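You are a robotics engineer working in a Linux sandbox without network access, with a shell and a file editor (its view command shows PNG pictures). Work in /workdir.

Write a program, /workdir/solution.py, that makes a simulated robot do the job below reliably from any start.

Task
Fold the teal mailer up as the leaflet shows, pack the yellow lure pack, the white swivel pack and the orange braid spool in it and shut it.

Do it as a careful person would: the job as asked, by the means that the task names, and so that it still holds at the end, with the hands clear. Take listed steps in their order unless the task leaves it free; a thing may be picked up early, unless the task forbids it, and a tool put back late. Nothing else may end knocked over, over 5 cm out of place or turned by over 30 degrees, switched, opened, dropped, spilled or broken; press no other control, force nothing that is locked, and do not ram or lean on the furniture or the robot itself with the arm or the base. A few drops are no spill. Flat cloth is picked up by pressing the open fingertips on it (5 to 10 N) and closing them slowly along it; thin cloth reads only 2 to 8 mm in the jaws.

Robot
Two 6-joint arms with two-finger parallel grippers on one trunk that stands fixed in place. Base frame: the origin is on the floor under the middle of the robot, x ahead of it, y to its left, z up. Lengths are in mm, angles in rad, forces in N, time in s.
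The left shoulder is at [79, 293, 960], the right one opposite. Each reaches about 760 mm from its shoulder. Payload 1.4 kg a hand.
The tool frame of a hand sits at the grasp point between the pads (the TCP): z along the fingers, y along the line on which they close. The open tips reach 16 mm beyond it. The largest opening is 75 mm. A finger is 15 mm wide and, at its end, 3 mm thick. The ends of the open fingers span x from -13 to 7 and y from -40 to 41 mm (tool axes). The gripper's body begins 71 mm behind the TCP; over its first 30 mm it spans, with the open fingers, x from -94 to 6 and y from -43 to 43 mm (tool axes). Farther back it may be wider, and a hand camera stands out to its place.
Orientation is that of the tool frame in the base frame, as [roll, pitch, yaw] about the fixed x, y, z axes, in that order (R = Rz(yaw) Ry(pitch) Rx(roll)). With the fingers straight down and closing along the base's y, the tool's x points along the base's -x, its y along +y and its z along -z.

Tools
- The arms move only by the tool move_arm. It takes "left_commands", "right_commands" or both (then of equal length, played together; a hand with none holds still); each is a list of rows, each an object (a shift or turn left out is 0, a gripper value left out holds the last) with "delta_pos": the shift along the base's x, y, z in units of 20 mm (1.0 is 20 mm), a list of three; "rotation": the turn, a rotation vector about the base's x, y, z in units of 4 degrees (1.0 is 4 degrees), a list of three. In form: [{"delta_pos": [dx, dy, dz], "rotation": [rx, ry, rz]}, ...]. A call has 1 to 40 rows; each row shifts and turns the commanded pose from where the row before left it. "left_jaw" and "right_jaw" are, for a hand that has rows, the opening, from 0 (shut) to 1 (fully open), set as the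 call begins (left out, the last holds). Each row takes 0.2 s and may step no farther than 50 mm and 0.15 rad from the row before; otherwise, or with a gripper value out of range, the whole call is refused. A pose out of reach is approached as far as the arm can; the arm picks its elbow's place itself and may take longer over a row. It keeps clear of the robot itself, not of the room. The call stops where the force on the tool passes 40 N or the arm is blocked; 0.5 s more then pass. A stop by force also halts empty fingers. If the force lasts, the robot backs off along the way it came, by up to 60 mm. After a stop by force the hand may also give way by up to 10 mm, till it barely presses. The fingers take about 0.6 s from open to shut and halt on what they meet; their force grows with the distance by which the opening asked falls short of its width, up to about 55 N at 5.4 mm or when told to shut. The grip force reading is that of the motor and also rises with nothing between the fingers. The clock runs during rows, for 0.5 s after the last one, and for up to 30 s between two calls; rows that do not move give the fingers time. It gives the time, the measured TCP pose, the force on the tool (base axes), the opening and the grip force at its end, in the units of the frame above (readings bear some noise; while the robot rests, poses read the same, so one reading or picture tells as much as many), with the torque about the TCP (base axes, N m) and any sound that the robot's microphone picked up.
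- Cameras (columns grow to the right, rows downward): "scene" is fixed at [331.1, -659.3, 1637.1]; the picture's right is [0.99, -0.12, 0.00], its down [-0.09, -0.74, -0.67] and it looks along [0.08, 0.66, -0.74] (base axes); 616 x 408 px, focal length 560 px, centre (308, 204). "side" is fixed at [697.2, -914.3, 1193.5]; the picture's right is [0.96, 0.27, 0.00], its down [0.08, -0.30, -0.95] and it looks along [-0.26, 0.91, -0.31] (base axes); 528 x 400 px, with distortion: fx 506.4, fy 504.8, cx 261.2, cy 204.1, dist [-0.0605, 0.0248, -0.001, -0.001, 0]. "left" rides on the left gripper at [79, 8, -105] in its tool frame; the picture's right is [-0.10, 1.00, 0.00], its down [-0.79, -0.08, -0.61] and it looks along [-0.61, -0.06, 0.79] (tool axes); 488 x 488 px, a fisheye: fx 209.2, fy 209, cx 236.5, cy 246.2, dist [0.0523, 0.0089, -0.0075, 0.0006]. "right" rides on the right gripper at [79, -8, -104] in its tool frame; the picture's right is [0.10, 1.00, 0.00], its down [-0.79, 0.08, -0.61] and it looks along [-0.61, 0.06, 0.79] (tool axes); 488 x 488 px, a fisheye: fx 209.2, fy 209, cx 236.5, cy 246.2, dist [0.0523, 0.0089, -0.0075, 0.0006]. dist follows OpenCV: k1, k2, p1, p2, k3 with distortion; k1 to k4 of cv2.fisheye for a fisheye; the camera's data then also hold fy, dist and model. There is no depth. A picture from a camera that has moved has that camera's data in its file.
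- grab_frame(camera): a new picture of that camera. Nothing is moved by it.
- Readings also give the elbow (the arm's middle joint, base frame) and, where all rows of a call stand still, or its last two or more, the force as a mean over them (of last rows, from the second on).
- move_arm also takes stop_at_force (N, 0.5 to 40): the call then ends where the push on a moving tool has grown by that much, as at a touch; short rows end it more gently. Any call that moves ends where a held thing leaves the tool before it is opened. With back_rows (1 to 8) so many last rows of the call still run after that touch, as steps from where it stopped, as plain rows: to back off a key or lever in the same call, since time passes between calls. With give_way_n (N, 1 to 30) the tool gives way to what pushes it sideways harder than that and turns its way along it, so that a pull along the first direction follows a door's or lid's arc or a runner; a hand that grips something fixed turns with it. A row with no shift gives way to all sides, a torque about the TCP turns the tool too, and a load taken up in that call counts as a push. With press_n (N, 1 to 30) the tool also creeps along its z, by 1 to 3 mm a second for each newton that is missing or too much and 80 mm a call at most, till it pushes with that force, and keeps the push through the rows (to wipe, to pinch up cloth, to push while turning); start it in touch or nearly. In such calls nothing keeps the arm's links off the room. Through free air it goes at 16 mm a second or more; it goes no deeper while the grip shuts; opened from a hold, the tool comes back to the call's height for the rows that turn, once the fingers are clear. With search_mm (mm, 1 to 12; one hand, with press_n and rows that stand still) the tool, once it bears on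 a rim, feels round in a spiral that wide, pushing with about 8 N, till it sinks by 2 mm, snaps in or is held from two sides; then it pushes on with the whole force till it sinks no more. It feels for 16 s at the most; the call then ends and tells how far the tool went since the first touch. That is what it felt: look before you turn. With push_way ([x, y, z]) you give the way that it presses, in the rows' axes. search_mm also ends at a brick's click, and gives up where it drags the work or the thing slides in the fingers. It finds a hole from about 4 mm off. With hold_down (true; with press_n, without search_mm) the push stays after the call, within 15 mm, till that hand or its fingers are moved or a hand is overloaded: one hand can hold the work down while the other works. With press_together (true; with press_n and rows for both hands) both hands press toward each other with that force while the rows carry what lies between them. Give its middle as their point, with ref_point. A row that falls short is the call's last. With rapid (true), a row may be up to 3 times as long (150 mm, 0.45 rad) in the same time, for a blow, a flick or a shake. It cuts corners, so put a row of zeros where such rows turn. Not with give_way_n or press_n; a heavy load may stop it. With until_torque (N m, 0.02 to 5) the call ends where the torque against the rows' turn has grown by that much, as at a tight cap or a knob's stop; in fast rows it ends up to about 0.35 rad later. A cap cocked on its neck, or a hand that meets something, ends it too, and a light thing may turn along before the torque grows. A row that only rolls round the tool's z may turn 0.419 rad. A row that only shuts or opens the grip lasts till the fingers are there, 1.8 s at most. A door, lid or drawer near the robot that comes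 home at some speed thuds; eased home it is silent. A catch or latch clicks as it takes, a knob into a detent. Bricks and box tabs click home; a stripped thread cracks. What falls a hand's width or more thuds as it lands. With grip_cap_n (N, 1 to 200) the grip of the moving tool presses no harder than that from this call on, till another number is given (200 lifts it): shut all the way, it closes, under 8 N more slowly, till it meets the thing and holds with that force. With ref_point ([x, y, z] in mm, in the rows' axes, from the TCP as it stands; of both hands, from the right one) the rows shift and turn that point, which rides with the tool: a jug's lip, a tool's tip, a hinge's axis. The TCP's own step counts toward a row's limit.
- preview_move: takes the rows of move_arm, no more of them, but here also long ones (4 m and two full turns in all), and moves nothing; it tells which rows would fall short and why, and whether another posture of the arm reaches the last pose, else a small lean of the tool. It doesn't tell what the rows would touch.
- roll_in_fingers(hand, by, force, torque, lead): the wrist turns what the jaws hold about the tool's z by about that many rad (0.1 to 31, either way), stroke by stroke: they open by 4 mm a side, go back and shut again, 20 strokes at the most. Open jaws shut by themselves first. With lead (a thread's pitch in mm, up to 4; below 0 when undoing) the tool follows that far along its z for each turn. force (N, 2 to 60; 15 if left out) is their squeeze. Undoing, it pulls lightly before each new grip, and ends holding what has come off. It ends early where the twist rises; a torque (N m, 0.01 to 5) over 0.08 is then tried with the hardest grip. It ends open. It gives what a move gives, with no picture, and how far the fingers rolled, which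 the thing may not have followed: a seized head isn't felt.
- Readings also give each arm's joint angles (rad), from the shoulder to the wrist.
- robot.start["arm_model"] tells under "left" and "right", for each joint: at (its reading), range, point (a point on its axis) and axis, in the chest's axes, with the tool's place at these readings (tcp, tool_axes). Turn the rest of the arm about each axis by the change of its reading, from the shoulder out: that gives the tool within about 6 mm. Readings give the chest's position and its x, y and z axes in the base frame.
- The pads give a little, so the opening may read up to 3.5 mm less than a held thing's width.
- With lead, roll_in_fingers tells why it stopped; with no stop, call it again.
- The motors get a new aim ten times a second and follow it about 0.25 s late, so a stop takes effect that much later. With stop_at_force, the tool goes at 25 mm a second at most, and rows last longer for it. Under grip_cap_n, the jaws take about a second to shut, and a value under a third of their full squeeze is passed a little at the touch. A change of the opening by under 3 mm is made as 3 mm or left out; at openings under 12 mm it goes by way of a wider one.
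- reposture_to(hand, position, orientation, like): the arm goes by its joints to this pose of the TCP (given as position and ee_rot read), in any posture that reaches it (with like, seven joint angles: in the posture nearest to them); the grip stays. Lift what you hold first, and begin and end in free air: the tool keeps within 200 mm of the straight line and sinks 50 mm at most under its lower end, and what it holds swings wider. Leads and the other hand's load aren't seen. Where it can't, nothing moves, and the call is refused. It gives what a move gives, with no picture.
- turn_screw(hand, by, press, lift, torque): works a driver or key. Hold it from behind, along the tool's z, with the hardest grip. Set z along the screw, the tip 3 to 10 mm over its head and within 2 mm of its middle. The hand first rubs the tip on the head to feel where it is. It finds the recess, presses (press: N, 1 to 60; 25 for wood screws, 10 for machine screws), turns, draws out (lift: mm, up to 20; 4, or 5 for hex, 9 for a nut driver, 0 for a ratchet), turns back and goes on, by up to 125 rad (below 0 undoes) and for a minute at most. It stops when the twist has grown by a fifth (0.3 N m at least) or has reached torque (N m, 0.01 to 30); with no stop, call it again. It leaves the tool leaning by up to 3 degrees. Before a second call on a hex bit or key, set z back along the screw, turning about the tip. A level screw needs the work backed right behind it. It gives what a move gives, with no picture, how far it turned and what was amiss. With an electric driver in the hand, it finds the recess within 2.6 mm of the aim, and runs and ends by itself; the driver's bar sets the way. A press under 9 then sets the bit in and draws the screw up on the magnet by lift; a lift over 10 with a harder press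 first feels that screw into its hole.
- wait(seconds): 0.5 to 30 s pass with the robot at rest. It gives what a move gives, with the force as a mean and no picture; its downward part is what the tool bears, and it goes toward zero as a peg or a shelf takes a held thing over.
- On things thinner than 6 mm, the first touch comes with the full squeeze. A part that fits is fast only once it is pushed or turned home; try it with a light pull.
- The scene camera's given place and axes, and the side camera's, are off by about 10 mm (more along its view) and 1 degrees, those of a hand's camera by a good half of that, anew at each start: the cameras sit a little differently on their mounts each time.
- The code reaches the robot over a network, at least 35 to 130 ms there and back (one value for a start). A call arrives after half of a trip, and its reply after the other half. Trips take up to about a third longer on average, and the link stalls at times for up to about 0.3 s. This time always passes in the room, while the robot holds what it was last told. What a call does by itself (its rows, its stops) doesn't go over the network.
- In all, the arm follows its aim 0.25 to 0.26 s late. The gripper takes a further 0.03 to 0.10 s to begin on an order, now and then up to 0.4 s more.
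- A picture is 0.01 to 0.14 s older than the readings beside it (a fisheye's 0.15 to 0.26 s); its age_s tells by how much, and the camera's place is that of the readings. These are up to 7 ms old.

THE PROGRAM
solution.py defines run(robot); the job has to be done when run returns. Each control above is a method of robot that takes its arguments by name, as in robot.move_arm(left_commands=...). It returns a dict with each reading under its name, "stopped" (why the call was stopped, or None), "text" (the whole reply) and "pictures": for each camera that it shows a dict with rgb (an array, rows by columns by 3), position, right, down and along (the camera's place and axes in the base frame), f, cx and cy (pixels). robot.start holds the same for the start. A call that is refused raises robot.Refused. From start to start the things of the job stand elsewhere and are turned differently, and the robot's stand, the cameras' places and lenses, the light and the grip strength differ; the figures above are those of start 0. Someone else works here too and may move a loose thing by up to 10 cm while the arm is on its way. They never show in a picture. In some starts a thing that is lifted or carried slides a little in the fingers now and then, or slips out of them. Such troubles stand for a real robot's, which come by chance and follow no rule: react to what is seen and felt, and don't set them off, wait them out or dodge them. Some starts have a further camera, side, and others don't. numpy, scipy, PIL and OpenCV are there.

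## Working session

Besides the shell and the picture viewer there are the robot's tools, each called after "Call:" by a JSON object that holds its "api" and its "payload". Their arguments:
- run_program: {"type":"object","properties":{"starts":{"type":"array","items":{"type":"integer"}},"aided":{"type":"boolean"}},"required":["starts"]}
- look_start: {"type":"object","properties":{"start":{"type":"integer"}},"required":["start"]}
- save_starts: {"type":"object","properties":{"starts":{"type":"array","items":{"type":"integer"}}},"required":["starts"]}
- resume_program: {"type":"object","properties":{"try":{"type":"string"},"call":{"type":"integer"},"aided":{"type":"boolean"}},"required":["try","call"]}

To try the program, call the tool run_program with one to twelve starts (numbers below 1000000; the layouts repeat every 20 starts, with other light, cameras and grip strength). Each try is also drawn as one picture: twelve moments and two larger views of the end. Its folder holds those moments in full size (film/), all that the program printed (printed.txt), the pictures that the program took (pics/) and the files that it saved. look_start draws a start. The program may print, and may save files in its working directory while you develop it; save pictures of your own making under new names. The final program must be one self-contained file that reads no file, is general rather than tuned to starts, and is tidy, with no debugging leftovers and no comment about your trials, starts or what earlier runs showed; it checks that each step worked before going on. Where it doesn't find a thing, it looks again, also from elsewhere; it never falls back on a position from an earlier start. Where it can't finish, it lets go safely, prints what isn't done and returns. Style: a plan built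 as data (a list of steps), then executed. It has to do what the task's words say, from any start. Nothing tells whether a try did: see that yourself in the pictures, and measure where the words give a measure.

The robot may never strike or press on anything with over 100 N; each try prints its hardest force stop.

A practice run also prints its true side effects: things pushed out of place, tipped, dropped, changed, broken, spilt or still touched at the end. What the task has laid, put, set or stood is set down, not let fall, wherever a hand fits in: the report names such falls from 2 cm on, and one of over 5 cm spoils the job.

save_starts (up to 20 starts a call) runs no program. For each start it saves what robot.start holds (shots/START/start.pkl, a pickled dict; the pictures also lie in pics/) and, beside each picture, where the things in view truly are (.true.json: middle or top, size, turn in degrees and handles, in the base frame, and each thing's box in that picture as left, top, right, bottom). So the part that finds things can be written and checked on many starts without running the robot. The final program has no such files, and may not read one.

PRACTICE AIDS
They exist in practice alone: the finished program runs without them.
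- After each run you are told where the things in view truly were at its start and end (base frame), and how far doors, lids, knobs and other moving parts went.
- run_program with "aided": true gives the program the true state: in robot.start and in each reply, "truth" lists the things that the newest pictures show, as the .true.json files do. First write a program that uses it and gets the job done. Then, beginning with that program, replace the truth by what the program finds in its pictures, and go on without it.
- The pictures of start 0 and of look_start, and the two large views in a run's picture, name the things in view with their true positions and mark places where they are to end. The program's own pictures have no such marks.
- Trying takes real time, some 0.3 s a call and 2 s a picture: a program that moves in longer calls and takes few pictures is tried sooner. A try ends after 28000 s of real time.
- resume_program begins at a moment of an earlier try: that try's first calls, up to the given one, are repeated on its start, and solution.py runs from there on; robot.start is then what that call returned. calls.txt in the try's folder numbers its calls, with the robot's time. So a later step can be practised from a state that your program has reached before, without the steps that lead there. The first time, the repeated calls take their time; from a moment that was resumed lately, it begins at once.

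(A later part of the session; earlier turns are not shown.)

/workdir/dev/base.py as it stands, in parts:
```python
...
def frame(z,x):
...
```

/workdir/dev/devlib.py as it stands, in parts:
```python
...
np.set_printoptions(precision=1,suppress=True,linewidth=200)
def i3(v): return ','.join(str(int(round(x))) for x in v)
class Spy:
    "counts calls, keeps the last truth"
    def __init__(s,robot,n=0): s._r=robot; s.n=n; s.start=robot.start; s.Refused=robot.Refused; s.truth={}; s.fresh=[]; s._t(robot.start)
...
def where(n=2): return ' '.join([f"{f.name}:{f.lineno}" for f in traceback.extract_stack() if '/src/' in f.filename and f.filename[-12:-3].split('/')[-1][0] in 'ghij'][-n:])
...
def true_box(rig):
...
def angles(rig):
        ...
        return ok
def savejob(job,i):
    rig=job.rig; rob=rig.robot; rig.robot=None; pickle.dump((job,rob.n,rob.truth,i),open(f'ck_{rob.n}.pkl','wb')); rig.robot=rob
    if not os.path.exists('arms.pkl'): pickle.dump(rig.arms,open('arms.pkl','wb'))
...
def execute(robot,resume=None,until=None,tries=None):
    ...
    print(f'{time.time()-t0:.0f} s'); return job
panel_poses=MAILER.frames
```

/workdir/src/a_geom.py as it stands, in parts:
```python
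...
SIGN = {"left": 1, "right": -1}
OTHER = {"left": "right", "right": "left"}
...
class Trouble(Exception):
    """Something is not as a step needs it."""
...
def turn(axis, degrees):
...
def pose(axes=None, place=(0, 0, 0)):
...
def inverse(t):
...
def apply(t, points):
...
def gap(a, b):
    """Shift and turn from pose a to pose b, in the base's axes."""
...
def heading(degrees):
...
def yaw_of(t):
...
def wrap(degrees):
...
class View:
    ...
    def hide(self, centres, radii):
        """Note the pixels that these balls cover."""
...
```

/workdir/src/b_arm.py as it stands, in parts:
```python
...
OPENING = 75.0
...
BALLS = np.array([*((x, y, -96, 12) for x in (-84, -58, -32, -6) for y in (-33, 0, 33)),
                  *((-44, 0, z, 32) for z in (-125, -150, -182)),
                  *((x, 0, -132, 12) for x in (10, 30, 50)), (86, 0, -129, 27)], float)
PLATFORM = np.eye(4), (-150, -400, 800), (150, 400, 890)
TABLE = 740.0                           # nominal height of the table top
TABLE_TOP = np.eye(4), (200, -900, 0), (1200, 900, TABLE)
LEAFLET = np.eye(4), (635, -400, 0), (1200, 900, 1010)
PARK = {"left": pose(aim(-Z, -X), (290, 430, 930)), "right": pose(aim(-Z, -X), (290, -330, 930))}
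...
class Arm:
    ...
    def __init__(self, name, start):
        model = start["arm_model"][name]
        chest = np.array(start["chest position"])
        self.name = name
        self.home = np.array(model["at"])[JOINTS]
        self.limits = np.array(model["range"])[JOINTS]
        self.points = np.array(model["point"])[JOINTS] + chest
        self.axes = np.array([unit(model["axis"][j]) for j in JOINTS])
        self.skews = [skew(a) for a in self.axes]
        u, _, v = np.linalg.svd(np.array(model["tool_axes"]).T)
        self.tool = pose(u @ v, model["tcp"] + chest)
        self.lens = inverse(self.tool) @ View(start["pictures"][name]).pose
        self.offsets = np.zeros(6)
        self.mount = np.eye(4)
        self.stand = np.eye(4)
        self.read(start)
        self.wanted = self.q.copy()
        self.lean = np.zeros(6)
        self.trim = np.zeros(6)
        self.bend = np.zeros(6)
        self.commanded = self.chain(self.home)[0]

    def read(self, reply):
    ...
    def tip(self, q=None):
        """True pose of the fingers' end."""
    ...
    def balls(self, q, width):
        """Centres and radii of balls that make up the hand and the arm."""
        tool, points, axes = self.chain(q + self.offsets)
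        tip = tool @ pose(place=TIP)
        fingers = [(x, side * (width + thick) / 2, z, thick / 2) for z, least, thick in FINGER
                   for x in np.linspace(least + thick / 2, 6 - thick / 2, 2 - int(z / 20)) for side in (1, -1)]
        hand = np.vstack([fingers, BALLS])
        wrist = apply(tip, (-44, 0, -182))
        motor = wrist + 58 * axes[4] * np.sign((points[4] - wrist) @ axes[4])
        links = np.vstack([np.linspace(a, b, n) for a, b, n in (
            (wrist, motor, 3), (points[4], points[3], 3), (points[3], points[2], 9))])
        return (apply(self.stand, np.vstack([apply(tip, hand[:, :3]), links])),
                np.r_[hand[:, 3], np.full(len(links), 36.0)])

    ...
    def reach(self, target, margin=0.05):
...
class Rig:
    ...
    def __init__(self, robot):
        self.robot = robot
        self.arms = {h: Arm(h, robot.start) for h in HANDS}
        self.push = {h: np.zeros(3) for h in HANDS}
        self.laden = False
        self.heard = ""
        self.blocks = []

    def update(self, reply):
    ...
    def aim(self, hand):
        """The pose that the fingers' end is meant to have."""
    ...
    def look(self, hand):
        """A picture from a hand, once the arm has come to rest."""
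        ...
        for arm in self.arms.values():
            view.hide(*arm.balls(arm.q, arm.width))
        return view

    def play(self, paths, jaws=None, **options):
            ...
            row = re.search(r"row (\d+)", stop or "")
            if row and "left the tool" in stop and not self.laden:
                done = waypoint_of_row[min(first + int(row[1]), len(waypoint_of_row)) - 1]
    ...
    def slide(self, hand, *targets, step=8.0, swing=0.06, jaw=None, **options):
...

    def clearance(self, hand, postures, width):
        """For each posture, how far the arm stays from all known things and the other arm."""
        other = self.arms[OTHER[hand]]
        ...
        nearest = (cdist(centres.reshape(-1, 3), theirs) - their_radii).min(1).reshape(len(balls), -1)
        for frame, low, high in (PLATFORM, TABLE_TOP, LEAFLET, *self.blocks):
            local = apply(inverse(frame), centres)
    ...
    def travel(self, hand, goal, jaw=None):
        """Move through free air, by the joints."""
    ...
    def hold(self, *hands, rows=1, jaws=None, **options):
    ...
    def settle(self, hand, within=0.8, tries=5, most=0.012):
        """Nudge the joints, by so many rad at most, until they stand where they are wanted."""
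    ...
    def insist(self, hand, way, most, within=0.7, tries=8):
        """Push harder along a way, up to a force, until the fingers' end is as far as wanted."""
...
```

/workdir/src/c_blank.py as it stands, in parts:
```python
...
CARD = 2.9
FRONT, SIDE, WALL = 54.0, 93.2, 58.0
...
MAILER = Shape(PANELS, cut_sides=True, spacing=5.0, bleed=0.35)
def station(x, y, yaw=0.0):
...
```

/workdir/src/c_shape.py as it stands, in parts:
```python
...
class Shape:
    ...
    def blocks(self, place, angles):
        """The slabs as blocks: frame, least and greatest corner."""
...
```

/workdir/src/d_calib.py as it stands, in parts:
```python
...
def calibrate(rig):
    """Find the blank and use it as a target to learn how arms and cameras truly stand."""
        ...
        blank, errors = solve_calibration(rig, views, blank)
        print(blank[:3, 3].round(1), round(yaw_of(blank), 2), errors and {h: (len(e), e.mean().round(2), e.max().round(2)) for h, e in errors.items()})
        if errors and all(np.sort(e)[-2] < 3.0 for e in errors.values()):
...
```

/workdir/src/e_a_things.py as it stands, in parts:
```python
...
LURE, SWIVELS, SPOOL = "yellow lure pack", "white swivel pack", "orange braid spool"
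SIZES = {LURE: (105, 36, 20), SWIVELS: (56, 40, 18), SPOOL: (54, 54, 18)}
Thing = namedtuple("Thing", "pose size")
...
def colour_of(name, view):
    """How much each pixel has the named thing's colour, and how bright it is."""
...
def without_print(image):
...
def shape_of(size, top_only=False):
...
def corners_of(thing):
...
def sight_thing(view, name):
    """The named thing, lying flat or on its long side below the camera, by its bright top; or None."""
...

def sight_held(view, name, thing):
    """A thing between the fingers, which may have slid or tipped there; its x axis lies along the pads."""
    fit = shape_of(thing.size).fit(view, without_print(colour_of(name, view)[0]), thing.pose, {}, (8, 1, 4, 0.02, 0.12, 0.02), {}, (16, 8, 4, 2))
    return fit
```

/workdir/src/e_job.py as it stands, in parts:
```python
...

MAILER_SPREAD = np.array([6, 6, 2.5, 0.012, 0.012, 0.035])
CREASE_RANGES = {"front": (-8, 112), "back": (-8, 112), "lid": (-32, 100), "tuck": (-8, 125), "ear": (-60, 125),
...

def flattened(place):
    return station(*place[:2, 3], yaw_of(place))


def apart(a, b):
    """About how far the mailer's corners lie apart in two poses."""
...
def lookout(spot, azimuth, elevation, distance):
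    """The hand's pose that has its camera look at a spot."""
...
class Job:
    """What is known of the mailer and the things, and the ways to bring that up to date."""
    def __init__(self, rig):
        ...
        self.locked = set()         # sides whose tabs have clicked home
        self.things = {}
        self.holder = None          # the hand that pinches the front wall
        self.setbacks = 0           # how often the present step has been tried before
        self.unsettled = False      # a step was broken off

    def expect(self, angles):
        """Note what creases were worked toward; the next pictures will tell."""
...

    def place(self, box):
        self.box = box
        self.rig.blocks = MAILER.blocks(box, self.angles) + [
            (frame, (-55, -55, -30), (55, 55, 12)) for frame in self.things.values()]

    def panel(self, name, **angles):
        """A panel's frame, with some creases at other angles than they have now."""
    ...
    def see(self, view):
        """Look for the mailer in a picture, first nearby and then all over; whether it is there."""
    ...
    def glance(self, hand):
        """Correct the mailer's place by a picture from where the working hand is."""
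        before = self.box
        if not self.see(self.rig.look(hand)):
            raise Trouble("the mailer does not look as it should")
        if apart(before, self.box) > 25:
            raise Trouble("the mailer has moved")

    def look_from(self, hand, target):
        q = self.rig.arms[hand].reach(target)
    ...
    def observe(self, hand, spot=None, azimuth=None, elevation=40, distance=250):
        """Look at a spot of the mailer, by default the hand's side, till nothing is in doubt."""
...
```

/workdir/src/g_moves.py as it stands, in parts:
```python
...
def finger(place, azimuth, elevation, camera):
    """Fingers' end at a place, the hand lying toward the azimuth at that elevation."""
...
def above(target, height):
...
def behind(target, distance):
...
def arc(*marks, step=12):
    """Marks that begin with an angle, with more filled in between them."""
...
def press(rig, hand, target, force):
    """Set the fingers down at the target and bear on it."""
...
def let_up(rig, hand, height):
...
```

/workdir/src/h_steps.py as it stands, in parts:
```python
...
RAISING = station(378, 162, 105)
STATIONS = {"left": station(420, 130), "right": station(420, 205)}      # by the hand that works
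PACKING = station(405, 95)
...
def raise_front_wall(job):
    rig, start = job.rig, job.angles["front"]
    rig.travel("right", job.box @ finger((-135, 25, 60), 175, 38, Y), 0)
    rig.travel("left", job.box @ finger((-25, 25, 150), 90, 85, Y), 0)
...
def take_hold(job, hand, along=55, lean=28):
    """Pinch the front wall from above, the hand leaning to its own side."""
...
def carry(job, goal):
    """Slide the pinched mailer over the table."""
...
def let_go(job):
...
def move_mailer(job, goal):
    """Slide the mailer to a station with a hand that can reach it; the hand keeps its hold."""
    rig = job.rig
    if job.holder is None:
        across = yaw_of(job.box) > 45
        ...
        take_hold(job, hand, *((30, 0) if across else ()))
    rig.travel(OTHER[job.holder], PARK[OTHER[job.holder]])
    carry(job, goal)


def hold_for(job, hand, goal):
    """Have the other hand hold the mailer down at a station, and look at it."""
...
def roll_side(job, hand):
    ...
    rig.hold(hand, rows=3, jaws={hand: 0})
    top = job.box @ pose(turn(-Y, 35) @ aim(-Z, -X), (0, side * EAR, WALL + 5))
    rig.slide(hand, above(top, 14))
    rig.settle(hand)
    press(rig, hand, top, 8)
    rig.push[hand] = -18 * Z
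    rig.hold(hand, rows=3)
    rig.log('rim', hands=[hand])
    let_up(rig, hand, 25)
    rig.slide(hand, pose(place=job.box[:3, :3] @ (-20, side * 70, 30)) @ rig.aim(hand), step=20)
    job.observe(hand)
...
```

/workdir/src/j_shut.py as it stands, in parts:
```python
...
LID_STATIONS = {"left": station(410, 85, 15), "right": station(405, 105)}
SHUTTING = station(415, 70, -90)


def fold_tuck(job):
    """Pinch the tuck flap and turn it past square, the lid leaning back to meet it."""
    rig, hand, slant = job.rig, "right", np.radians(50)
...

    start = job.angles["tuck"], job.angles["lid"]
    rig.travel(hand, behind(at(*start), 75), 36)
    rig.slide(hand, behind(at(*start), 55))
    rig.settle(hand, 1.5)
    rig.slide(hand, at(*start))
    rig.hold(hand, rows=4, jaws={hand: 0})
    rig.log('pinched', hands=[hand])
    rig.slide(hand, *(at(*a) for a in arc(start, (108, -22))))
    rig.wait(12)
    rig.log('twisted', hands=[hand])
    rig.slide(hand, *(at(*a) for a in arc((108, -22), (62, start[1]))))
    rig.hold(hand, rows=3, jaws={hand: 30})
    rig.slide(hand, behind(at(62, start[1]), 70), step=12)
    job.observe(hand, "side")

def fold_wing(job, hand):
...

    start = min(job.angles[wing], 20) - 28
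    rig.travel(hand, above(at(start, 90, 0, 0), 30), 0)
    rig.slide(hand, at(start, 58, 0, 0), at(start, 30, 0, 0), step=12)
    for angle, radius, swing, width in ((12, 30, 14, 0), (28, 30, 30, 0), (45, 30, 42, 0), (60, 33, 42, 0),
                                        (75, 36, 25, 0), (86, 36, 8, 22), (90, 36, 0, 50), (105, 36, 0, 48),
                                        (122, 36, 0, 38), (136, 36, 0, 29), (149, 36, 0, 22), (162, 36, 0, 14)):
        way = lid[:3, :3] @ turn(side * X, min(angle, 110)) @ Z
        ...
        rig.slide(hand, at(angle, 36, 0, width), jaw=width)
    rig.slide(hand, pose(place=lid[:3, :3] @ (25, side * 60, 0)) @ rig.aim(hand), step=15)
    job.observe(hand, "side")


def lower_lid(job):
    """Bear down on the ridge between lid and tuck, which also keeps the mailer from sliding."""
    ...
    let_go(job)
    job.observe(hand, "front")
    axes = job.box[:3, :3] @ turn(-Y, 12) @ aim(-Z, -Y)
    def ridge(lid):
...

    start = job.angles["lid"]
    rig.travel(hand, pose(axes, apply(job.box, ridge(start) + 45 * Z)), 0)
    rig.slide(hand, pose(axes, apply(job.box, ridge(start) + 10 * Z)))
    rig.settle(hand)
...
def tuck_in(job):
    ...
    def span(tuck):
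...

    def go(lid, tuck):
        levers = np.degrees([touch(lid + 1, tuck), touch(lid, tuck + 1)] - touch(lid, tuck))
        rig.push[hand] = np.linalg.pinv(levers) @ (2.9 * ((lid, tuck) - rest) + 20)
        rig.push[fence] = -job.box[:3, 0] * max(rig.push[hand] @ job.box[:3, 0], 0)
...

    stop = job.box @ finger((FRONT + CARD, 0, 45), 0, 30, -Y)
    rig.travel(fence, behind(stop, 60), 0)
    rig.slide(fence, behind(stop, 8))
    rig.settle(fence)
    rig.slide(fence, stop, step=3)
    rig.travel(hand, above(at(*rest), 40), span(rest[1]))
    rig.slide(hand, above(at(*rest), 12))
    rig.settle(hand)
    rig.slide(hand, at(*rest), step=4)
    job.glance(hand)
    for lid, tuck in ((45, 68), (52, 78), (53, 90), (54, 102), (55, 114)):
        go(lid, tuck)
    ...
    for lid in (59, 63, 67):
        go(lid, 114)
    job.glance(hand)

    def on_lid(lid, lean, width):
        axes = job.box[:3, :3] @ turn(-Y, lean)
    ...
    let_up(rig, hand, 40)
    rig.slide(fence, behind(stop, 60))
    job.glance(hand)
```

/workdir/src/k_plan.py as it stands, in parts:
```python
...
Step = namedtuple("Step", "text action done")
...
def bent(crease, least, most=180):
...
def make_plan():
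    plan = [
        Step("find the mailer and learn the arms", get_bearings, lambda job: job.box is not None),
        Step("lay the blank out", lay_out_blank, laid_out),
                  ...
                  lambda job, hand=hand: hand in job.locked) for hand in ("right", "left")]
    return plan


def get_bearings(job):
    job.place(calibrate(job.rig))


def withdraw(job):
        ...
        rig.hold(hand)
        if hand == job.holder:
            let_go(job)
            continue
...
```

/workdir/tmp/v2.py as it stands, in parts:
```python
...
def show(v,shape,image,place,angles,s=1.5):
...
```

View /workdir/tmp/a.png

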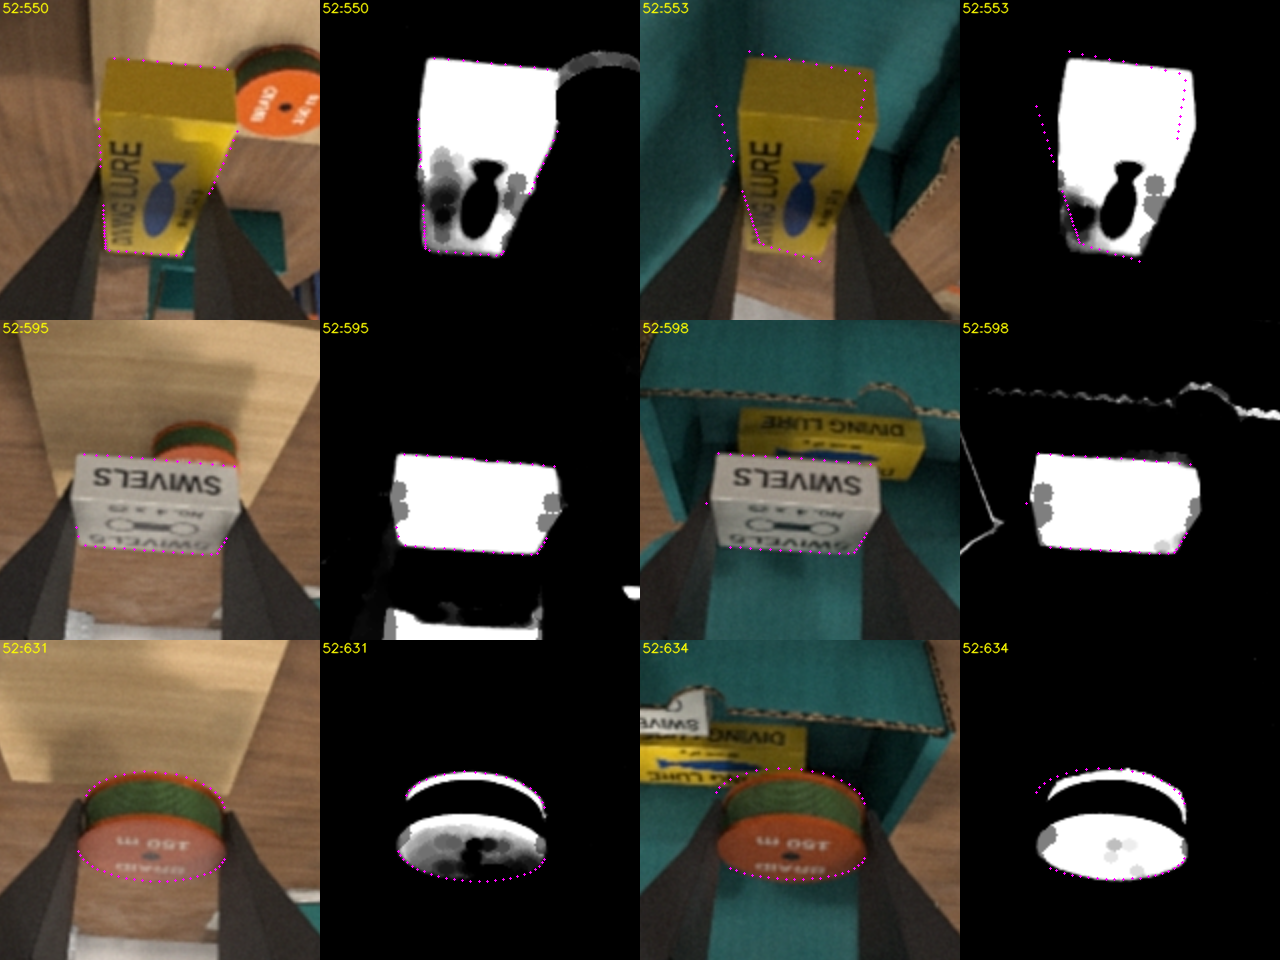

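```bash
cd /workdir/src; python - <<'E'
s=open('e_a_things.py').read()
s=s[:s.index('def sight_held(')]+'''def sight_held(view, name, thing):
    """Where a thing is between the fingers, in which it may have slid or tipped; its x lies along the pads."""
    image = without_print(colour_of(name, view)[0])
    fit = shape_of(thing.size).fit(view, image, thing.pose, {}, (8, 1, 4, 0.02, 0.12, 0.02), {}, (16, 8, 4, 2))
    return fit.pose if fit.share > 0.55 else thing.pose
'''
open('e_a_things.py','w').write(s)

s=open('b_arm.py').read()
s=s.replace("        self.bend = np.zeros(6)\n        self.commanded","        self.bend = np.zeros(6)\n        self.burden = np.zeros((0, 4))      # balls that make up what the hand carries\n        self.commanded")
s=s.replace("hand = np.vstack([fingers, BALLS])","hand = np.vstack([self.burden, fingers, BALLS])")
s=s.replace("            view.hide(*arm.balls(arm.q, arm.width))","            view.hide(*(part[len(arm.burden):] for part in arm.balls(arm.q, arm.width)))")
s=s.replace("        self.laden = False\n","")
s=s.replace('''"left the tool" in stop and not self.laden:''','''"left the tool" in stop and not any(len(self.arms[h].burden) for h in paths):''')
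s=s.replace('''    def clearance(self, hand, postures, width):
        """For each posture, how far the arm stays from all known things and the other arm."""''','''    def clearance(self, hand, postures, width, blocks=None):
        """For each posture, how far the arm stays from the other arm and from some or all known things."""''')
s=s.replace("for frame, low, high in (PLATFORM, TABLE_TOP, LEAFLET, *self.blocks):","for frame, low, high in (PLATFORM, LEAFLET, *([TABLE_TOP, *self.blocks] if blocks is None else blocks)):")
open('b_arm.py','w').write(s)

s=open('e_job.py').read()
s=s.replace('''    def place(self, box):
        self.box = box
        self.rig.blocks = MAILER.blocks(box, self.angles) + [
            (frame, (-55, -55, -30), (55, 55, 12)) for frame in self.things.values()]
''','''    def blocks(self, but=None):
        return MAILER.blocks(self.box, self.angles) + [
            (frame, -np.divide(size, 2), np.divide(size, 2)) for name, (frame, size) in self.things.items() if name != but]

    def inside(self, thing):
        u, v, _ = apply(inverse(self.box), thing.pose[:3, 3])
        return abs(u) < FRONT and abs(v) < SIDE

    def place(self, box):
        """The mailer, with all that is in it, is now here."""
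        self.things = {name: Thing(box @ inverse(self.box) @ thing.pose, thing.size) if self.inside(thing) else thing
                       for name, thing in self.things.items()}
        self.box = box
        self.rig.blocks = self.blocks()
''')
s=s.replace("        self.things = {}\n","        self.things = {}\n        self.held = None            # what the right hand carries, in the frame of its fingers' end\n        self.origin = None          # the hand's pose where that was picked up\n        self.set_down = set()       # things that were set down in the mailer\n")
s+='''
    def look_for(self, view, names):
        """Note where these things are in a picture; returns those that it does not show."""
        found = {name: sight_thing(view, name) for name in names}
        self.things.update({name: thing for name, thing in found.items() if thing is not None})
        self.place(self.box)
        return [name for name in names if found[name] is None]

    def find(self, *names):
        """Look for things where they were, then in the mailer and all over the table."""
        into_mailer = [flattened(self.box) @ lookout((0, 0, 10), *way) for way in ((-125, 70, 270), (-165, 74, 300))]
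        over_table = [lookout((x, y, TABLE), -170, 72, 290) for x, y in TABLE_SPOTS]
        known = [self.things[name] for name in names if name in self.things]
        targets = over_table[:1] + into_mailer + over_table[1:]
        if known and self.inside(known[0]):
            targets = into_mailer + over_table
        elif known:
            targets.insert(0, lookout(known[0].pose[:3, 3], -170, 72, 240))
        for target in targets:
            view = self.look_from("right", target)
            if view is not None:
                if any(target is t for t in into_mailer):
                    self.see(view)
                names = self.look_for(view, names)
            if not names:
                return
        raise Trouble(f"the {names[0]} was not found")
'''
s=s.replace("\n\ndef flattened(","TABLE_SPOTS = (420, -180), (330, -40), (500, -60), (420, -340), (300, 150), (400, 260)\n\n\ndef flattened(",1)
s=s.replace("MAILER_SPREAD = np.array([6, 6, 2.5, 0.012, 0.012, 0.035])","MAILER_SPREAD = np.array([6, 6, 3.5, 0.014, 0.014, 0.035])")
open('e_job.py','w').write(s)

s=open('h_steps.py').read()
s=s.replace('"right": station(420, 205)}','"right": station(420, 238)}')
old=s[s.index("    top = job.box @ pose(turn(-Y, 35)"):s.index("    let_up(rig, hand, 25)")]
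new='''    top = pose(turn(-Y, 35) @ aim(-Z, -X), (0, side * (SIDE - 3), WALL + 5))
    rig.slide(hand, above(job.box @ top, 20))
    job.glance(hand)
    rig.slide(hand, above(job.box @ top, 6))
    rig.settle(hand)
    press(rig, hand, job.box @ top, 5)
    if rig.miss(hand)[2] > -7:
        rig.push[hand] = -18 * Z
        rig.hold(hand, rows=3)
    rig.log('rim', hands=[hand])
'''
s=s.replace(old,new).replace("    let_up(rig, hand, 25)\n    rig.slide(hand, pose(place=job.box[:3, :3] @ (-20","    let_up(rig, hand, 25)\n    rig.slide(hand, pose(place=job.box[:3, :3] @ (-20")
s=s.replace("    rig, start = job.rig, job.angles[\"front\"]\n","    rig = job.rig\n")
open('h_steps.py','w').write(s)
E
cat > i_pack.py <<'E'
from h_steps import *
# ---------------------------------------------------------------- steps: packing

# Where a thing is set down on the mailer's floor, the way that the hand's camera faces
# then, and how far the hand tilts clear of the lid.
Berth = namedtuple("Berth", "u v facing tilt")
BERTHS = {LURE: Berth(17, -5, -90, 15), SWIVELS: Berth(-14, -34, 180, 0), SPOOL: Berth(-15, 33, 180, 0)}
LEAN = 25


def choose_grip(job, name):
    """The hand's pose and opening on a thing, and the thing with its x along the pads."""
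    rig, (frame, (length, width, height)) = job.rig, job.things[name]
    liked = yaw_of(job.box) + BERTHS[name].facing
    if length == width:
        ways = [(liked + swing, (length, width, height)) for swing in range(0, 360, 30)]
    else:
        ways = [(yaw_of(frame) + swing, (width, length, height) if swing % 180 else (length, width, height))
                for swing in range(0, 360, 90)]
    choices = []
    for facing, size in ways:
        grip = finger(frame[:3, 3] - (height / 2 - 6) * Z, facing, 90 - LEAN, heading(facing))
        postures = [rig.arms["right"].reach(above(grip, rise)) for rise in (0, 70)]
        if size[1] < OPENING - 12 and all(q is not None for q in postures):
            for spare in (18, 10):
                room = rig.clearance("right", postures, size[1] + spare, job.blocks(but=name)).min()
                cost = abs(wrap(facing - liked)) / 90 + 1.5 * (size[1] < length) + max(3 - room, 0) - spare / 10
                choices.append((cost, grip, size[1] + spare, Thing(pose(turn(Z, facing), frame[:3, 3]), size)))
    if not choices:
        raise Trouble(f"the {name} is out of reach")
    return min(choices, key=lambda choice: choice[0])[1:]


def pick_up(job, name):
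    rig, arm = job.rig, job.rig.arms["right"]
    job.find(name)
    for _ in range(4):
        grip, opening, thing = choose_grip(job, name)
        rig.travel("right", above(grip, 70), opening)
        if job.inside(thing):
            break
        if job.look_for(rig.look("right"), [name]):
            job.find(name)
        elif np.linalg.norm(gap(job.things[name].pose, thing.pose)[:3]) < 12:
            break
    grip, opening, thing = choose_grip(job, name)
    rig.slide("right", above(grip, 25), jaw=opening)
    rig.settle("right")
    rig.slide("right", grip)
    if rig.settle("right", tries=3)[2] > 7:
        raise Trouble(f"the fingers came down on the {name}")
    rig.hold("right", rows=8, jaws={"right": 0}, grip_cap_n=25)
    rig.log(name, rig.robot.last['right_grasp_force'], hands=["right"])
    if abs(arm.width - thing.size[1]) > 6:
        rig.hold("right", rows=3, jaws={"right": opening}, grip_cap_n=200)
        raise Trouble(f"the {name} is not between the fingers")
    held = inverse(arm.tip()) @ thing.pose
    held[1, 3] = 0
    job.origin, job.held = grip, Thing(held, thing.size)
    job.set_down.discard(name)
    del job.things[name]
    job.place(job.box)
    radius = thing.size[2] / 2
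    corners = np.array([(x, y, 0) for x in (-1, 0, 1) for y in (-1, 1)]) * (np.divide(thing.size, 2) - radius)
    arm.burden = np.c_[apply(held, corners), np.full(len(corners), radius)]
    rig.slide("right", above(grip, TABLE + 84 - grip[2, 3]))


def still_held(job):
    return job.held is not None and job.rig.arms["right"].width > job.held.size[1] - 6


def release(job):
    rig, arm = job.rig, job.rig.arms["right"]
    rig.push["right"], job.held, arm.burden = np.zeros(3), None, np.zeros((0, 4))
    rig.hold("right")
    rig.hold("right", rows=3, jaws={"right": arm.width + 7}, grip_cap_n=200)


def put_back(job):
    """Set down what the hand carries where it came from."""
    if still_held(job):
        job.rig.travel("right", above(job.origin, 70))
        job.rig.slide("right", job.origin)
    release(job)


def set_in(job, name):
    rig, (u, v, facing, tilt) = job.rig, BERTHS[name]
    axes = turn(Y, -tilt) @ turn(Z, facing)
    rise = (CARD + np.abs(axes[2]) @ job.held.size) / 2

    def hand(clear, u=u):
        return job.box @ pose(axes, (u, v, rise + clear)) @ inverse(job.held.pose)

    def check_hold(view):
        if not still_held(job):
            raise Trouble(f"the {name} slipped out")
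        now = inverse(view.tip) @ sight_held(view, name, Thing(view.tip @ job.held.pose, job.held.size))
        rig.log('slid', i3(gap(job.held.pose, now) * [1, 1, 1, 57, 57, 57]), hands=[])
        job.held = Thing(now, job.held.size)

    rig.travel("right", hand(76, u - 12))
    check_hold(job.glance("right"))
    rig.slide("right", hand(66))
    rig.settle("right")
    rig.slide("right", hand(25))
    check_hold(rig.look("right"))
    rig.slide("right", hand(22))
    rig.settle("right")
    rig.slide("right", hand(4))
    rig.push["right"] = -2 * Z
    rig.slide("right", hand(0))
    rig.hold("right", rows=2)
    rig.log('set', hands=["right"])
    if not still_held(job):
        raise Trouble(f"the {name} slipped out")
    if rig.miss("right")[2] > 24:
        rig.push["right"] = np.zeros(3)
        rig.slide("right", hand(76))
        raise Trouble(f"the {name} does not go down")
    out = hand(75)
    job.things[name] = Thing(job.box @ pose(turn(Z, facing), (u, v, rise)), job.held.size)
    job.set_down.add(name)
    release(job)
    rig.slide("right", behind(rig.aim("right"), 18), out)


def extent(job, name):
    """The least and greatest u, v and z of a thing in the mailer's frame."""
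    corners = apply(inverse(job.box), corners_of(job.things[name]))
    return corners.min(0), corners.max(0)


def push_back(job, name):
    """Slide a thing to the back wall with the shut fingers, to make room for the others."""
    rig, (low, high), width = job.rig, extent(job, name), job.things[name].size[1]

    def at(u, z):
        return job.box @ pose(turn(Y, -15) @ turn(X, 20) @ aim(-Z, -Y), (u, (low[1] + high[1]) / 2, z))

    start = (low[0] + high[0] - width) / 2 - 12
    rig.travel("right", at(start - 2, 75), 0)
    job.glance("right")
    rig.slide("right", at(start, 9), step=10)
    rig.settle("right", 1.5)
    rig.slide("right", at(FRONT - CARD / 2 - width - 2, 9), step=3)
    rig.insist("right", job.box[:3, 0], 1.0)
    rig.log('pushed', hands=["right"])
    rig.push["right"] = np.zeros(3)
    rig.slide("right", at(0, 12), at(-5, 75), step=10)


def stowed(job, name):
    """Whether a thing was set down in the mailer, clear of where the tuck and the wings go."""
    if name not in job.things or (name not in job.set_down and job.setbacks < 3):
        return False
    low, high = extent(job, name)
    job.rig.log('extent', name, i3(low), i3(high), hands=[])
    return low[0] > -48 and high[0] < FRONT + 4 and max(-low[1], high[1]) < 81 and high[2] < WALL - 8


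def packed(job, name):
    return stowed(job, name) and (name != LURE or extent(job, name)[0][0] > 10 or job.setbacks > 2)


def pack(job, name):
    if job.holder is not None or apart(job.box, PACKING) > 60:
        move_mailer(job, PACKING)
        let_go(job)
    if job.setbacks:
        job.find(name)
    if not stowed(job, name):
        pick_up(job, name)
        set_in(job, name)
        job.find(name)
    if stowed(job, name) and not packed(job, name):
        push_back(job, name)
        job.find(name)
E
python - <<'E'
s=open('e_job.py').read()
s=s.replace('''        before = self.box
        if not self.see(self.rig.look(hand)):''','''        before, view = self.box, self.rig.look(hand)
        if not self.see(view):''').replace('''            raise Trouble("the mailer has moved")
''','''            raise Trouble("the mailer has moved")
        return view
''')
open('e_job.py','w').write(s)

s=open('j_shut.py').read()
s=s.replace('''    start = job.angles["tuck"], job.angles["lid"]
    rig.travel(hand, behind(at(*start), 75), 36)
    rig.slide(hand, behind(at(*start), 55))
''','''    rig.travel(hand, behind(at(job.angles["tuck"], job.angles["lid"]), 75), 36)
    job.glance(hand)
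    start, most = (job.angles["tuck"], job.angles["lid"]), (108 + 4 * job.setbacks, -22)
    rig.slide(hand, behind(at(*start), 55))
''').replace("arc(start, (108, -22))","arc(start, most)").replace("arc((108, -22), (62, start[1]))","arc(most, (62, start[1]))")
s=s.replace('''    rig.log('pinched', hands=[hand])
''','''    rig.log('pinched', hands=[hand])
    job.expect({"tuck": 61})
''')
s=s.replace('''    rig.slide(hand, behind(at(62, start[1]), 70), step=12)
    job.observe(hand, "side")''','''    rig.slide(hand, behind(at(62, start[1]), 70), step=12)
    job.observe(hand, *AT_LID[hand])''')
s=s.replace('''    rig.travel(hand, above(at(start, 90, 0, 0), 30), 0)
''','''    rig.travel(hand, above(at(start, 90, 0, 0), 30), 0)
    job.glance(hand)
    lid = job.panel("lid")
    job.expect({wing: 95})
''').replace('''step=15)
    job.observe(hand, "side")''','''step=15)
    job.observe(hand, *AT_LID[hand])''').replace("start = min(job.angles[wing], 20) - 28","start = min(job.angles[wing], 20) - 28")
s=s.replace('''    rig.travel(OTHER[job.holder], PARK[OTHER[job.holder]])
    carry(job, SHUTTING)
    let_go(job)
    job.observe(hand, "front")
''','''    bring_to_shut(job)
''').replace('''def lower_lid(job):''','''def bring_to_shut(job):
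    if job.holder is not None or apart(job.box, SHUTTING) > 45:
        if job.holder != "right":
            let_go(job)
            take_hold(job, "right")
        move_mailer(job, SHUTTING)
        let_go(job)
        job.observe("left", *AT_FRONT)


def lower_lid(job):''')
s=s.replace('''    start = job.angles["lid"]
    rig.travel(hand, pose(axes, apply(job.box, ridge(start) + 45 * Z)), 0)
''','''    rig.travel(hand, pose(axes, apply(job.box, ridge(job.angles["lid"]) + 45 * Z)), 0)
    job.glance(hand)
    start = job.angles["lid"]
''').replace('''    rig.settle(hand)
    for lid in np.arange(start, 66, 8):''','''    rig.settle(hand)
    job.expect({"lid": 34})
    for lid in np.arange(start, 66, 8):''').replace('''    job.observe(hand, "front")''','''    job.observe(hand, *AT_FRONT)''')
s=s.replace("SHUTTING = station(415, 70, -90)\n",'''SHUTTING = station(415, 70, -90)
# Spots of the mailer to look at, and from which azimuth, elevation and distance.
AT_LID = {hand: ((30, side * 40, 110), side * 125, 28, 260) for hand, side in SIGN.items()}
AT_FRONT = (0, 0, 60), 207, 31, 329
''')
s=s.replace('''    rig.travel(hand, above(at(*rest), 40), span(rest[1]))
    rig.slide(hand, above(at(*rest), 12))
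    rig.settle(hand)
    rig.slide(hand, at(*rest), step=4)
    job.glance(hand)
''','''    rig.travel(hand, above(at(*rest), 40), span(rest[1]))
    job.glance(hand)
    rig.slide(hand, above(at(*rest), 12))
    rig.settle(hand)
    rig.slide(hand, at(*rest), step=4)
''').replace('''        go(lid, tuck)
    job.glance(hand)
''','''        go(lid, tuck)
    rig.look(hand)
''').replace('''        go(lid, 114)
    job.glance(hand)
''','''        go(lid, 114)
    rig.look(hand)
    job.expect({"lid": 91, "tuck": 89})
''').replace('''    rig.slide(fence, behind(stop, 60))
    job.glance(hand)''','''    rig.slide(fence, behind(stop, 60))
    job.observe(hand, *AT_FRONT)''').replace('''    rig.travel(fence, behind(stop, 60), 0)
    rig.slide(fence, behind(stop, 8))
    rig.settle(fence)
    rig.slide(fence, stop, step=3)''','''    rig.travel(fence, behind(job.box @ stop, 50), 0)
    job.glance(fence)
    stop = job.box @ stop
    rig.slide(fence, behind(stop, 8))
    rig.settle(fence)
    rig.slide(fence, stop, step=3)''').replace("stop = job.box @ finger((FRONT + CARD, 0, 45), 0, 30, -Y)","stop = finger((FRONT + CARD, 0, 45), 0, 30, -Y)")
open('j_shut.py','w').write(s)

s=open('k_plan.py').read()
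s=s.replace('''    return plan
''','''    plan += [Step(f"pack the {name}", partial(pack, name=name), partial(packed, name=name)) for name in SIZES]
    plan += [Step("fold the tuck", fold_tuck, bent("tuck", 50))]
    plan += [Step(f"fold the {hand} wing in", partial(fold_wing, hand=hand), bent(f"{hand} wing", 87))
             for hand in ("right", "left")]
    plan += [Step("lower the lid", lower_lid, bent("lid", 22)), Step("tuck the lid in", tuck_in, bent("lid", 86))]
    return plan
''').replace('''    job.place(calibrate(job.rig))
''','''    job.box = calibrate(job.rig)
    job.find(*SIZES)
    job.rig.travel("right", PARK["right"])
''').replace('''        if hand == job.holder:
''','''        if hand == "right" and job.held is not None:
            put_back(job)
        if hand == job.holder:
''').replace("lambda job: job.box is not None","lambda job: len(job.things) == len(SIZES)")
open('k_plan.py','w').write(s)

s=open('../dev/devlib.py').read()
s=s.replace("def savejob(",'''    def look_for(s,view,names):
        miss=Job.look_for(s,view,names); rig=s.rig
        for n in names:
            t='look_for '+n[:3]+' '+where(1)
            if n in miss: t+=' MISSED'; print(rig.robot.n,t)
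            elif n in rig.robot.truth:
                m=rig.robot.truth[n]; th=s.things[n]; B=true_box(rig)
                t+=f" e {i3(th.pose[:3,3]-m['centre'])} {wrap(2*(yaw_of(th.pose)-m['yaw']))/2:.0f} inbox {i3(apply(inverse(s.box),th.pose[:3,3]))} true {i3(apply(inverse(B),m['centre']))} tilt {m['tilt']} {th.size}"
            else: t+=f" {i3(s.things[n].pose[:3,3])} inbox {i3(apply(inverse(s.box),s.things[n].pose[:3,3]))}"
            rig.log(t,hands=[])
        return miss
def savejob(''').replace("def i3(v): return ','.join(str(int(round(x))) for x in v)\n","def i3(v): return ','.join(str(int(round(x))) for x in v)\nimport builtins; builtins.i3=i3\n").replace("panel_poses=MAILER.frames","panel_poses=MAILER.frames; ITEMS=SIZES")
open('../dev/devlib.py','w').write(s)
s=open('j_shut.py').read().replace("def i3(v): return ','.join(str(int(round(x))) for x in v)\n",""); open('j_shut.py','w').write(s)
s=open('d_calib.py').read().replace("{h: (len(e), e.mean().round(2), e.max().round(2)) for","{h: (len(e), float(e.mean().round(2)), float(e.max().round(2))) for"); open('d_calib.py','w').write(s)
E
cd ..; cat > solution.py <<'E'
import sys; sys.path.insert(0,'/workdir/dev')
from devlib import *
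def run(robot):
    execute(robot,tries=2)
E
python -c "import solution"; python -m pyflakes src/*.py 2>&1 | grep -v "import \*\|may be undefined" | head
```

```text
python3.13: No module named pyflakes
```

Call:
{"api": "run_program", "payload": {"starts": [5,17], "aided": true}}

```text
start 5: the program ran to its end; ended at 1397 s after 909 calls; force stops 0; side effects: none; picture: runs/064_start5/film.png
truly, at the start (base frame, mm): teal mailer middle [382.0, 134.0, 741.0], turned -77.0 degrees; yellow lure pack middle [496.0, -172.0, 762.0], turned -82.0 degrees; teal mailer inside top [386.0, 135.0, 743.0], turned -77.0 degrees; white swivel pack middle [359.0, -201.0, 761.0], turned -82.0 degrees; orange braid spool middle [426.0, -161.0, 761.0], turned -82.0 degrees; teal mailer front wall middle [301.0, 116.0, 741.0], turned to 0.0 degrees (shut 90.0, open 0.0); teal mailer left front ear middle [277.0, 227.0, 741.0], turned to -0.0 degrees (shut 90.0, open 0.0); teal mailer right front ear middle [327.0, 5.0, 741.0], turned to -0.0 degrees (shut 90.0, open 0.0); teal mailer left outer wall middle [355.0, 253.0, 741.0], turned to -0.0 degrees (shut 90.0, open 0.0); teal mailer right outer wall middle [409.0, 14.0, 741.0], turned to -0.0 degrees (shut 90.0, open 0.0); teal mailer left wall top middle [348.0, 285.0, 741.0], turned to 0.0 degrees (shut 90.0, open 0.0); teal mailer back wall middle [463.0, 152.0, 741.0], turned to -0.0 degrees (shut 90.0, open 0.0); teal mailer right wall top middle [416.0, -17.0, 741.0], turned to 0.0 degrees (shut 90.0, open 0.0); teal mailer left back ear middle [437.0, 262.0, 741.0], turned to 0.0 degrees (shut 90.0, open 0.0); teal mailer left inner wall middle [341.0, 316.0, 741.0], turned to 0.0 degrees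 (shut 90.0, open 0.0); teal mailer right back ear middle [486.0, 41.0, 741.0], turned to 0.0 degrees (shut 90.0, open 0.0)
truly, at the end (base frame, mm): teal mailer middle [404.0, 72.0, 741.0], turned -178.0 degrees; yellow lure pack middle [395.0, 38.0, 753.0], turned -178.0 degrees; teal mailer inside top [404.0, 68.0, 743.0], turned -178.0 degrees; white swivel pack middle [368.0, 86.0, 752.0], turned -177.0 degrees; orange braid spool middle [434.0, 86.0, 752.0], turned -169.0 degrees; teal mailer tuck flap middle [405.0, 41.0, 917.0], turned to 59.2 degrees (shut 90.0, open 0.0); teal mailer right lid wing middle [327.0, 37.0, 853.0], turned to 99.2 degrees (shut 90.0, open 0.0); teal mailer lid middle [406.0, 18.0, 852.0], turned to -0.2 degrees (shut 90.0, open 0.0); teal mailer left lid wing middle [484.0, 42.0, 853.0], turned to 99.5 degrees (shut 90.0, open 0.0); teal mailer right wall top middle [314.0, 69.0, 800.0], turned to 90.1 degrees (shut 90.0, open 0.0); teal mailer right inner wall middle [318.0, 69.0, 771.0], turned to 89.2 degrees (shut 90.0, open 0.0); teal mailer right outer wall middle [311.0, 69.0, 771.0], turned to 89.5 degrees (shut 90.0, open 0.0); teal mailer right back ear middle [315.0, 39.0, 769.0], turned to 89.5 degrees (shut 90.0, open 0.0); teal mailer right front ear middle [313.0, 99.0, 769.0], turned to 89.5 degrees (shut 90.0, open 0.0); teal mailer back wall middle [406.0, 18.0, 771.0], turned to 90.3 degrees (shut 90.0, open 0.0); teal mailer front wall middle [402.0, 126.0, 770.0], turned to 89.8 degrees (shut 90.0, open 0.0)
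truly, parts that move: teal mailer front wall turns from 90 (shut) to 0 (open) degrees: 0 at the start, 0 to 142.1 on the way, 89.8 at the end; teal mailer left front ear turns from 90 (shut) to 0 (open) degrees: -0 at the start, -15.8 to 142.5 on the way, 89.5 at the end; teal mailer right front ear turns from 90 (shut) to 0 (open) degrees: -0 at the start, -15.8 to 139.2 on the way, 89.5 at the end; teal mailer left outer wall turns from 90 (shut) to 0 (open) degrees: -0 at the start, -0.1 to 90.4 on the way, 89.5 at the end; teal mailer right outer wall turns from 90 (shut) to 0 (open) degrees: -0 at the start, -0.8 to 90.4 on the way, 89.5 at the end; teal mailer left wall top turns from 90 (shut) to 0 (open) degrees: 0 at the start, 0 to 98.9 on the way, 91.9 at the end; teal mailer back wall turns from 90 (shut) to 0 (open) degrees: -0 at the start, -0 to 159.7 on the way, 90.3 at the end; teal mailer right wall top turns from 90 (shut) to 0 (open) degrees: 0 at the start, -0.1 to 96.6 on the way, 90.1 at the end
[399.8 137.3 741.4] 12.93 {'left': (15, 1.13, 2.76), 'right': (13, 1.21, 2.75)}
0:107   | 1:175   | Not yet done: bend the front wall's edge up.
2:224  f19 | 3:249  t13 | 4:311  b96 l-10 lbe-42 rbe-42 | 5:362  f85 b90 | 6:405  f89 b85 lfe84 | 7:423  lbe77 | 8:459  rfe82 | 9:476  rbe78 | STOP 516 roll_side:347 stopped in row 2 (right hand): the held thing left the tool; the commanded pose is now the
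SOUND 538 click, click
10:544  rfe90 rbe89 ro90 rr91 ri88 | STOP 596 roll_side:346 stopped in row 2 (left hand): the held thing left the tool; the commanded pose is now the 
STOP 600 roll_side:349 stopped in row 3 (left hand): the held thing left the tool; the commanded pose is now the 
SOUND 603 click, click
11:624  b89 lfe90 lbe90 lo90 lr93 li87 | 690 look_for yel pack:179 MISSED
12:693   | 738 look_for whi pack:176 MISSED
13:741   | 14:785   | 15:818  t60 | 16:846  l-6 rw99 | 17:894  l-0 lw100 | Trouble trying to lower the lid: the left hand cannot reach [426.  25. 953.].
Trouble trying to lower the lid: the left hand cannot reach [429.  30. 951.].
18:909 FAILED lower the lid  | 937 s

start 17: the program ran to its end; ended at 1117 s after 711 calls; force stops 0; side effects: order front is still touched; picture: runs/064_start17/film.png
truly, at the start (base frame, mm): teal mailer middle [400.0, 106.0, 741.0], turned -128.0 degrees; yellow lure pack middle [480.0, -193.0, 762.0], turned -88.0 degrees; teal mailer inside top [403.0, 103.0, 743.0], turned -128.0 degrees; white swivel pack middle [341.0, -207.0, 761.0], turned -88.0 degrees; orange braid spool middle [412.0, -175.0, 761.0], turned -88.0 degrees; teal mailer right front ear middle [265.0, 68.0, 741.0], turned to -0.0 degrees (shut 90.0, open 0.0); order board middle [412.0, -195.0, 746.0], turned -88.0 degrees; teal mailer right outer wall middle [324.0, 10.0, 741.0], turned to -0.0 degrees (shut 90.0, open 0.0); teal mailer right wall top middle [304.0, -15.0, 741.0], turned to 0.0 degrees (shut 90.0, open 0.0); teal mailer right inner wall middle [284.0, -40.0, 741.0], turned to 0.0 degrees (shut 90.0, open 0.0); teal mailer front wall middle [335.0, 157.0, 741.0], turned to 0.0 degrees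 (shut 90.0, open 0.0); teal mailer right back ear middle [393.0, -34.0, 741.0], turned to 0.0 degrees (shut 90.0, open 0.0); teal mailer right lid wing middle [465.0, -78.0, 741.0], turned to 0.0 degrees (shut 90.0, open 0.0); teal mailer back wall middle [465.0, 54.0, 741.0], turned to -0.0 degrees (shut 90.0, open 0.0); teal mailer left front ear middle [407.0, 246.0, 741.0], turned to -0.0 degrees (shut 90.0, open 0.0); teal mailer left outer wall middle [476.0, 202.0, 741.0], turned to -0.0 degrees (shut 90.0, open 0.0)
truly, at the end (base frame, mm): teal mailer middle [426.0, 120.0, 742.0], turned -91.0 degrees; yellow lure pack middle [480.0, -193.0, 762.0], turned -88.0 degrees; teal mailer inside top [430.0, 120.0, 743.0], turned -91.0 degrees; white swivel pack middle [341.0, -207.0, 761.0], turned -88.0 degrees; orange braid spool middle [412.0, -175.0, 761.0], turned -88.0 degrees; teal mailer right front ear middle [394.0, 31.0, 769.0], turned to 89.5 degrees (shut 90.0, open 0.0); teal mailer right wall top middle [424.0, 30.0, 799.0], turned to 93.1 degrees (shut 90.0, open 0.0); teal mailer front wall middle [372.0, 121.0, 770.0], turned to 89.9 degrees (shut 90.0, open 0.0); teal mailer right inner wall middle [425.0, 34.0, 771.0], turned to 86.2 degrees (shut 90.0, open 0.0); teal mailer right outer wall middle [424.0, 27.0, 771.0], turned to 89.5 degrees (shut 90.0, open 0.0); teal mailer right back ear middle [455.0, 30.0, 769.0], turned to 89.5 degrees (shut 90.0, open 0.0); teal mailer back wall middle [480.0, 119.0, 771.0], turned to 89.5 degrees (shut 90.0, open 0.0); teal mailer left lid wing middle [493.0, 222.0, 852.0], turned to 0.1 degrees (shut 90.0, open 0.0); teal mailer right lid wing middle [489.0, 16.0, 852.0], turned to 0.1 degrees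 (shut 90.0, open 0.0); teal mailer left wall top middle [428.0, 211.0, 800.0], turned to 85.5 degrees (shut 90.0, open 0.0); teal mailer lid middle [491.0, 119.0, 851.0], turned to -10.8 degrees (shut 90.0, open 0.0)
truly, parts that move: teal mailer right front ear turns from 90 (shut) to 0 (open) degrees: -0 at the start, -12.3 to 136.8 on the way, 89.5 at the end; teal mailer right outer wall turns from 90 (shut) to 0 (open) degrees: -0 at the start, -0 to 90.4 on the way, 89.5 at the end; teal mailer right wall top turns from 90 (shut) to 0 (open) degrees: 0 at the start, -0.1 to 99 on the way, 93.1 at the end; teal mailer right inner wall turns from 90 (shut) to 0 (open) degrees: 0 at the start, 0 to 111 on the way, 86.2 at the end; teal mailer front wall turns from 90 (shut) to 0 (open) degrees: 0 at the start, 0 to 140.7 on the way, 89.9 at the end; teal mailer right back ear turns from 90 (shut) to 0 (open) degrees: 0 at the start, -74.2 to 135.4 on the way, 89.5 at the end; teal mailer right lid wing turns from 90 (shut) to 0 (open) degrees: 0 at the start, 0 to 0.2 on the way, 0.1 at the end; teal mailer back wall turns from 90 (shut) to 0 (open) degrees: -0 at the start, -0.1 to 159.7 on the way, 89.5 at the end
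[393.7 108.5 741.4] -38.37 {'left': (16, 0.89, 2.09), 'right': (16, 1.22, 4.54)}
0:110   | 1:221   | 2:246  f14 | 3:269  t14 | 4:333  b96 l-11 lbe-42 rbe-42 | 5:385  f84 b91 | 6:429  f89 lfe84 | Not yet done: fold the left back ear in.
7:461  b86 lbe75 | 8:495  rfe81 | 9:512  b81 rbe80 | SOUND 564 click, click
10:578  b88 rfe90 rbe90 ro90 rr94 ri86 | STOP 622 roll_side:346 stopped in row 2 (left hand): the held thing left the tool; the commanded pose is now the 
STOP 630 roll_side:346 stopped in row 1 (left hand): the held thing left the tool; the commanded pose is now the 
SOUND 635 click, click
Not yet done: roll the left side over its ears.
Not yet done: roll the left side over its ears.
11:711 FAILED roll the left side over its ears lfe90 lbe90 lo90 lr86 li94 | 757 s
```

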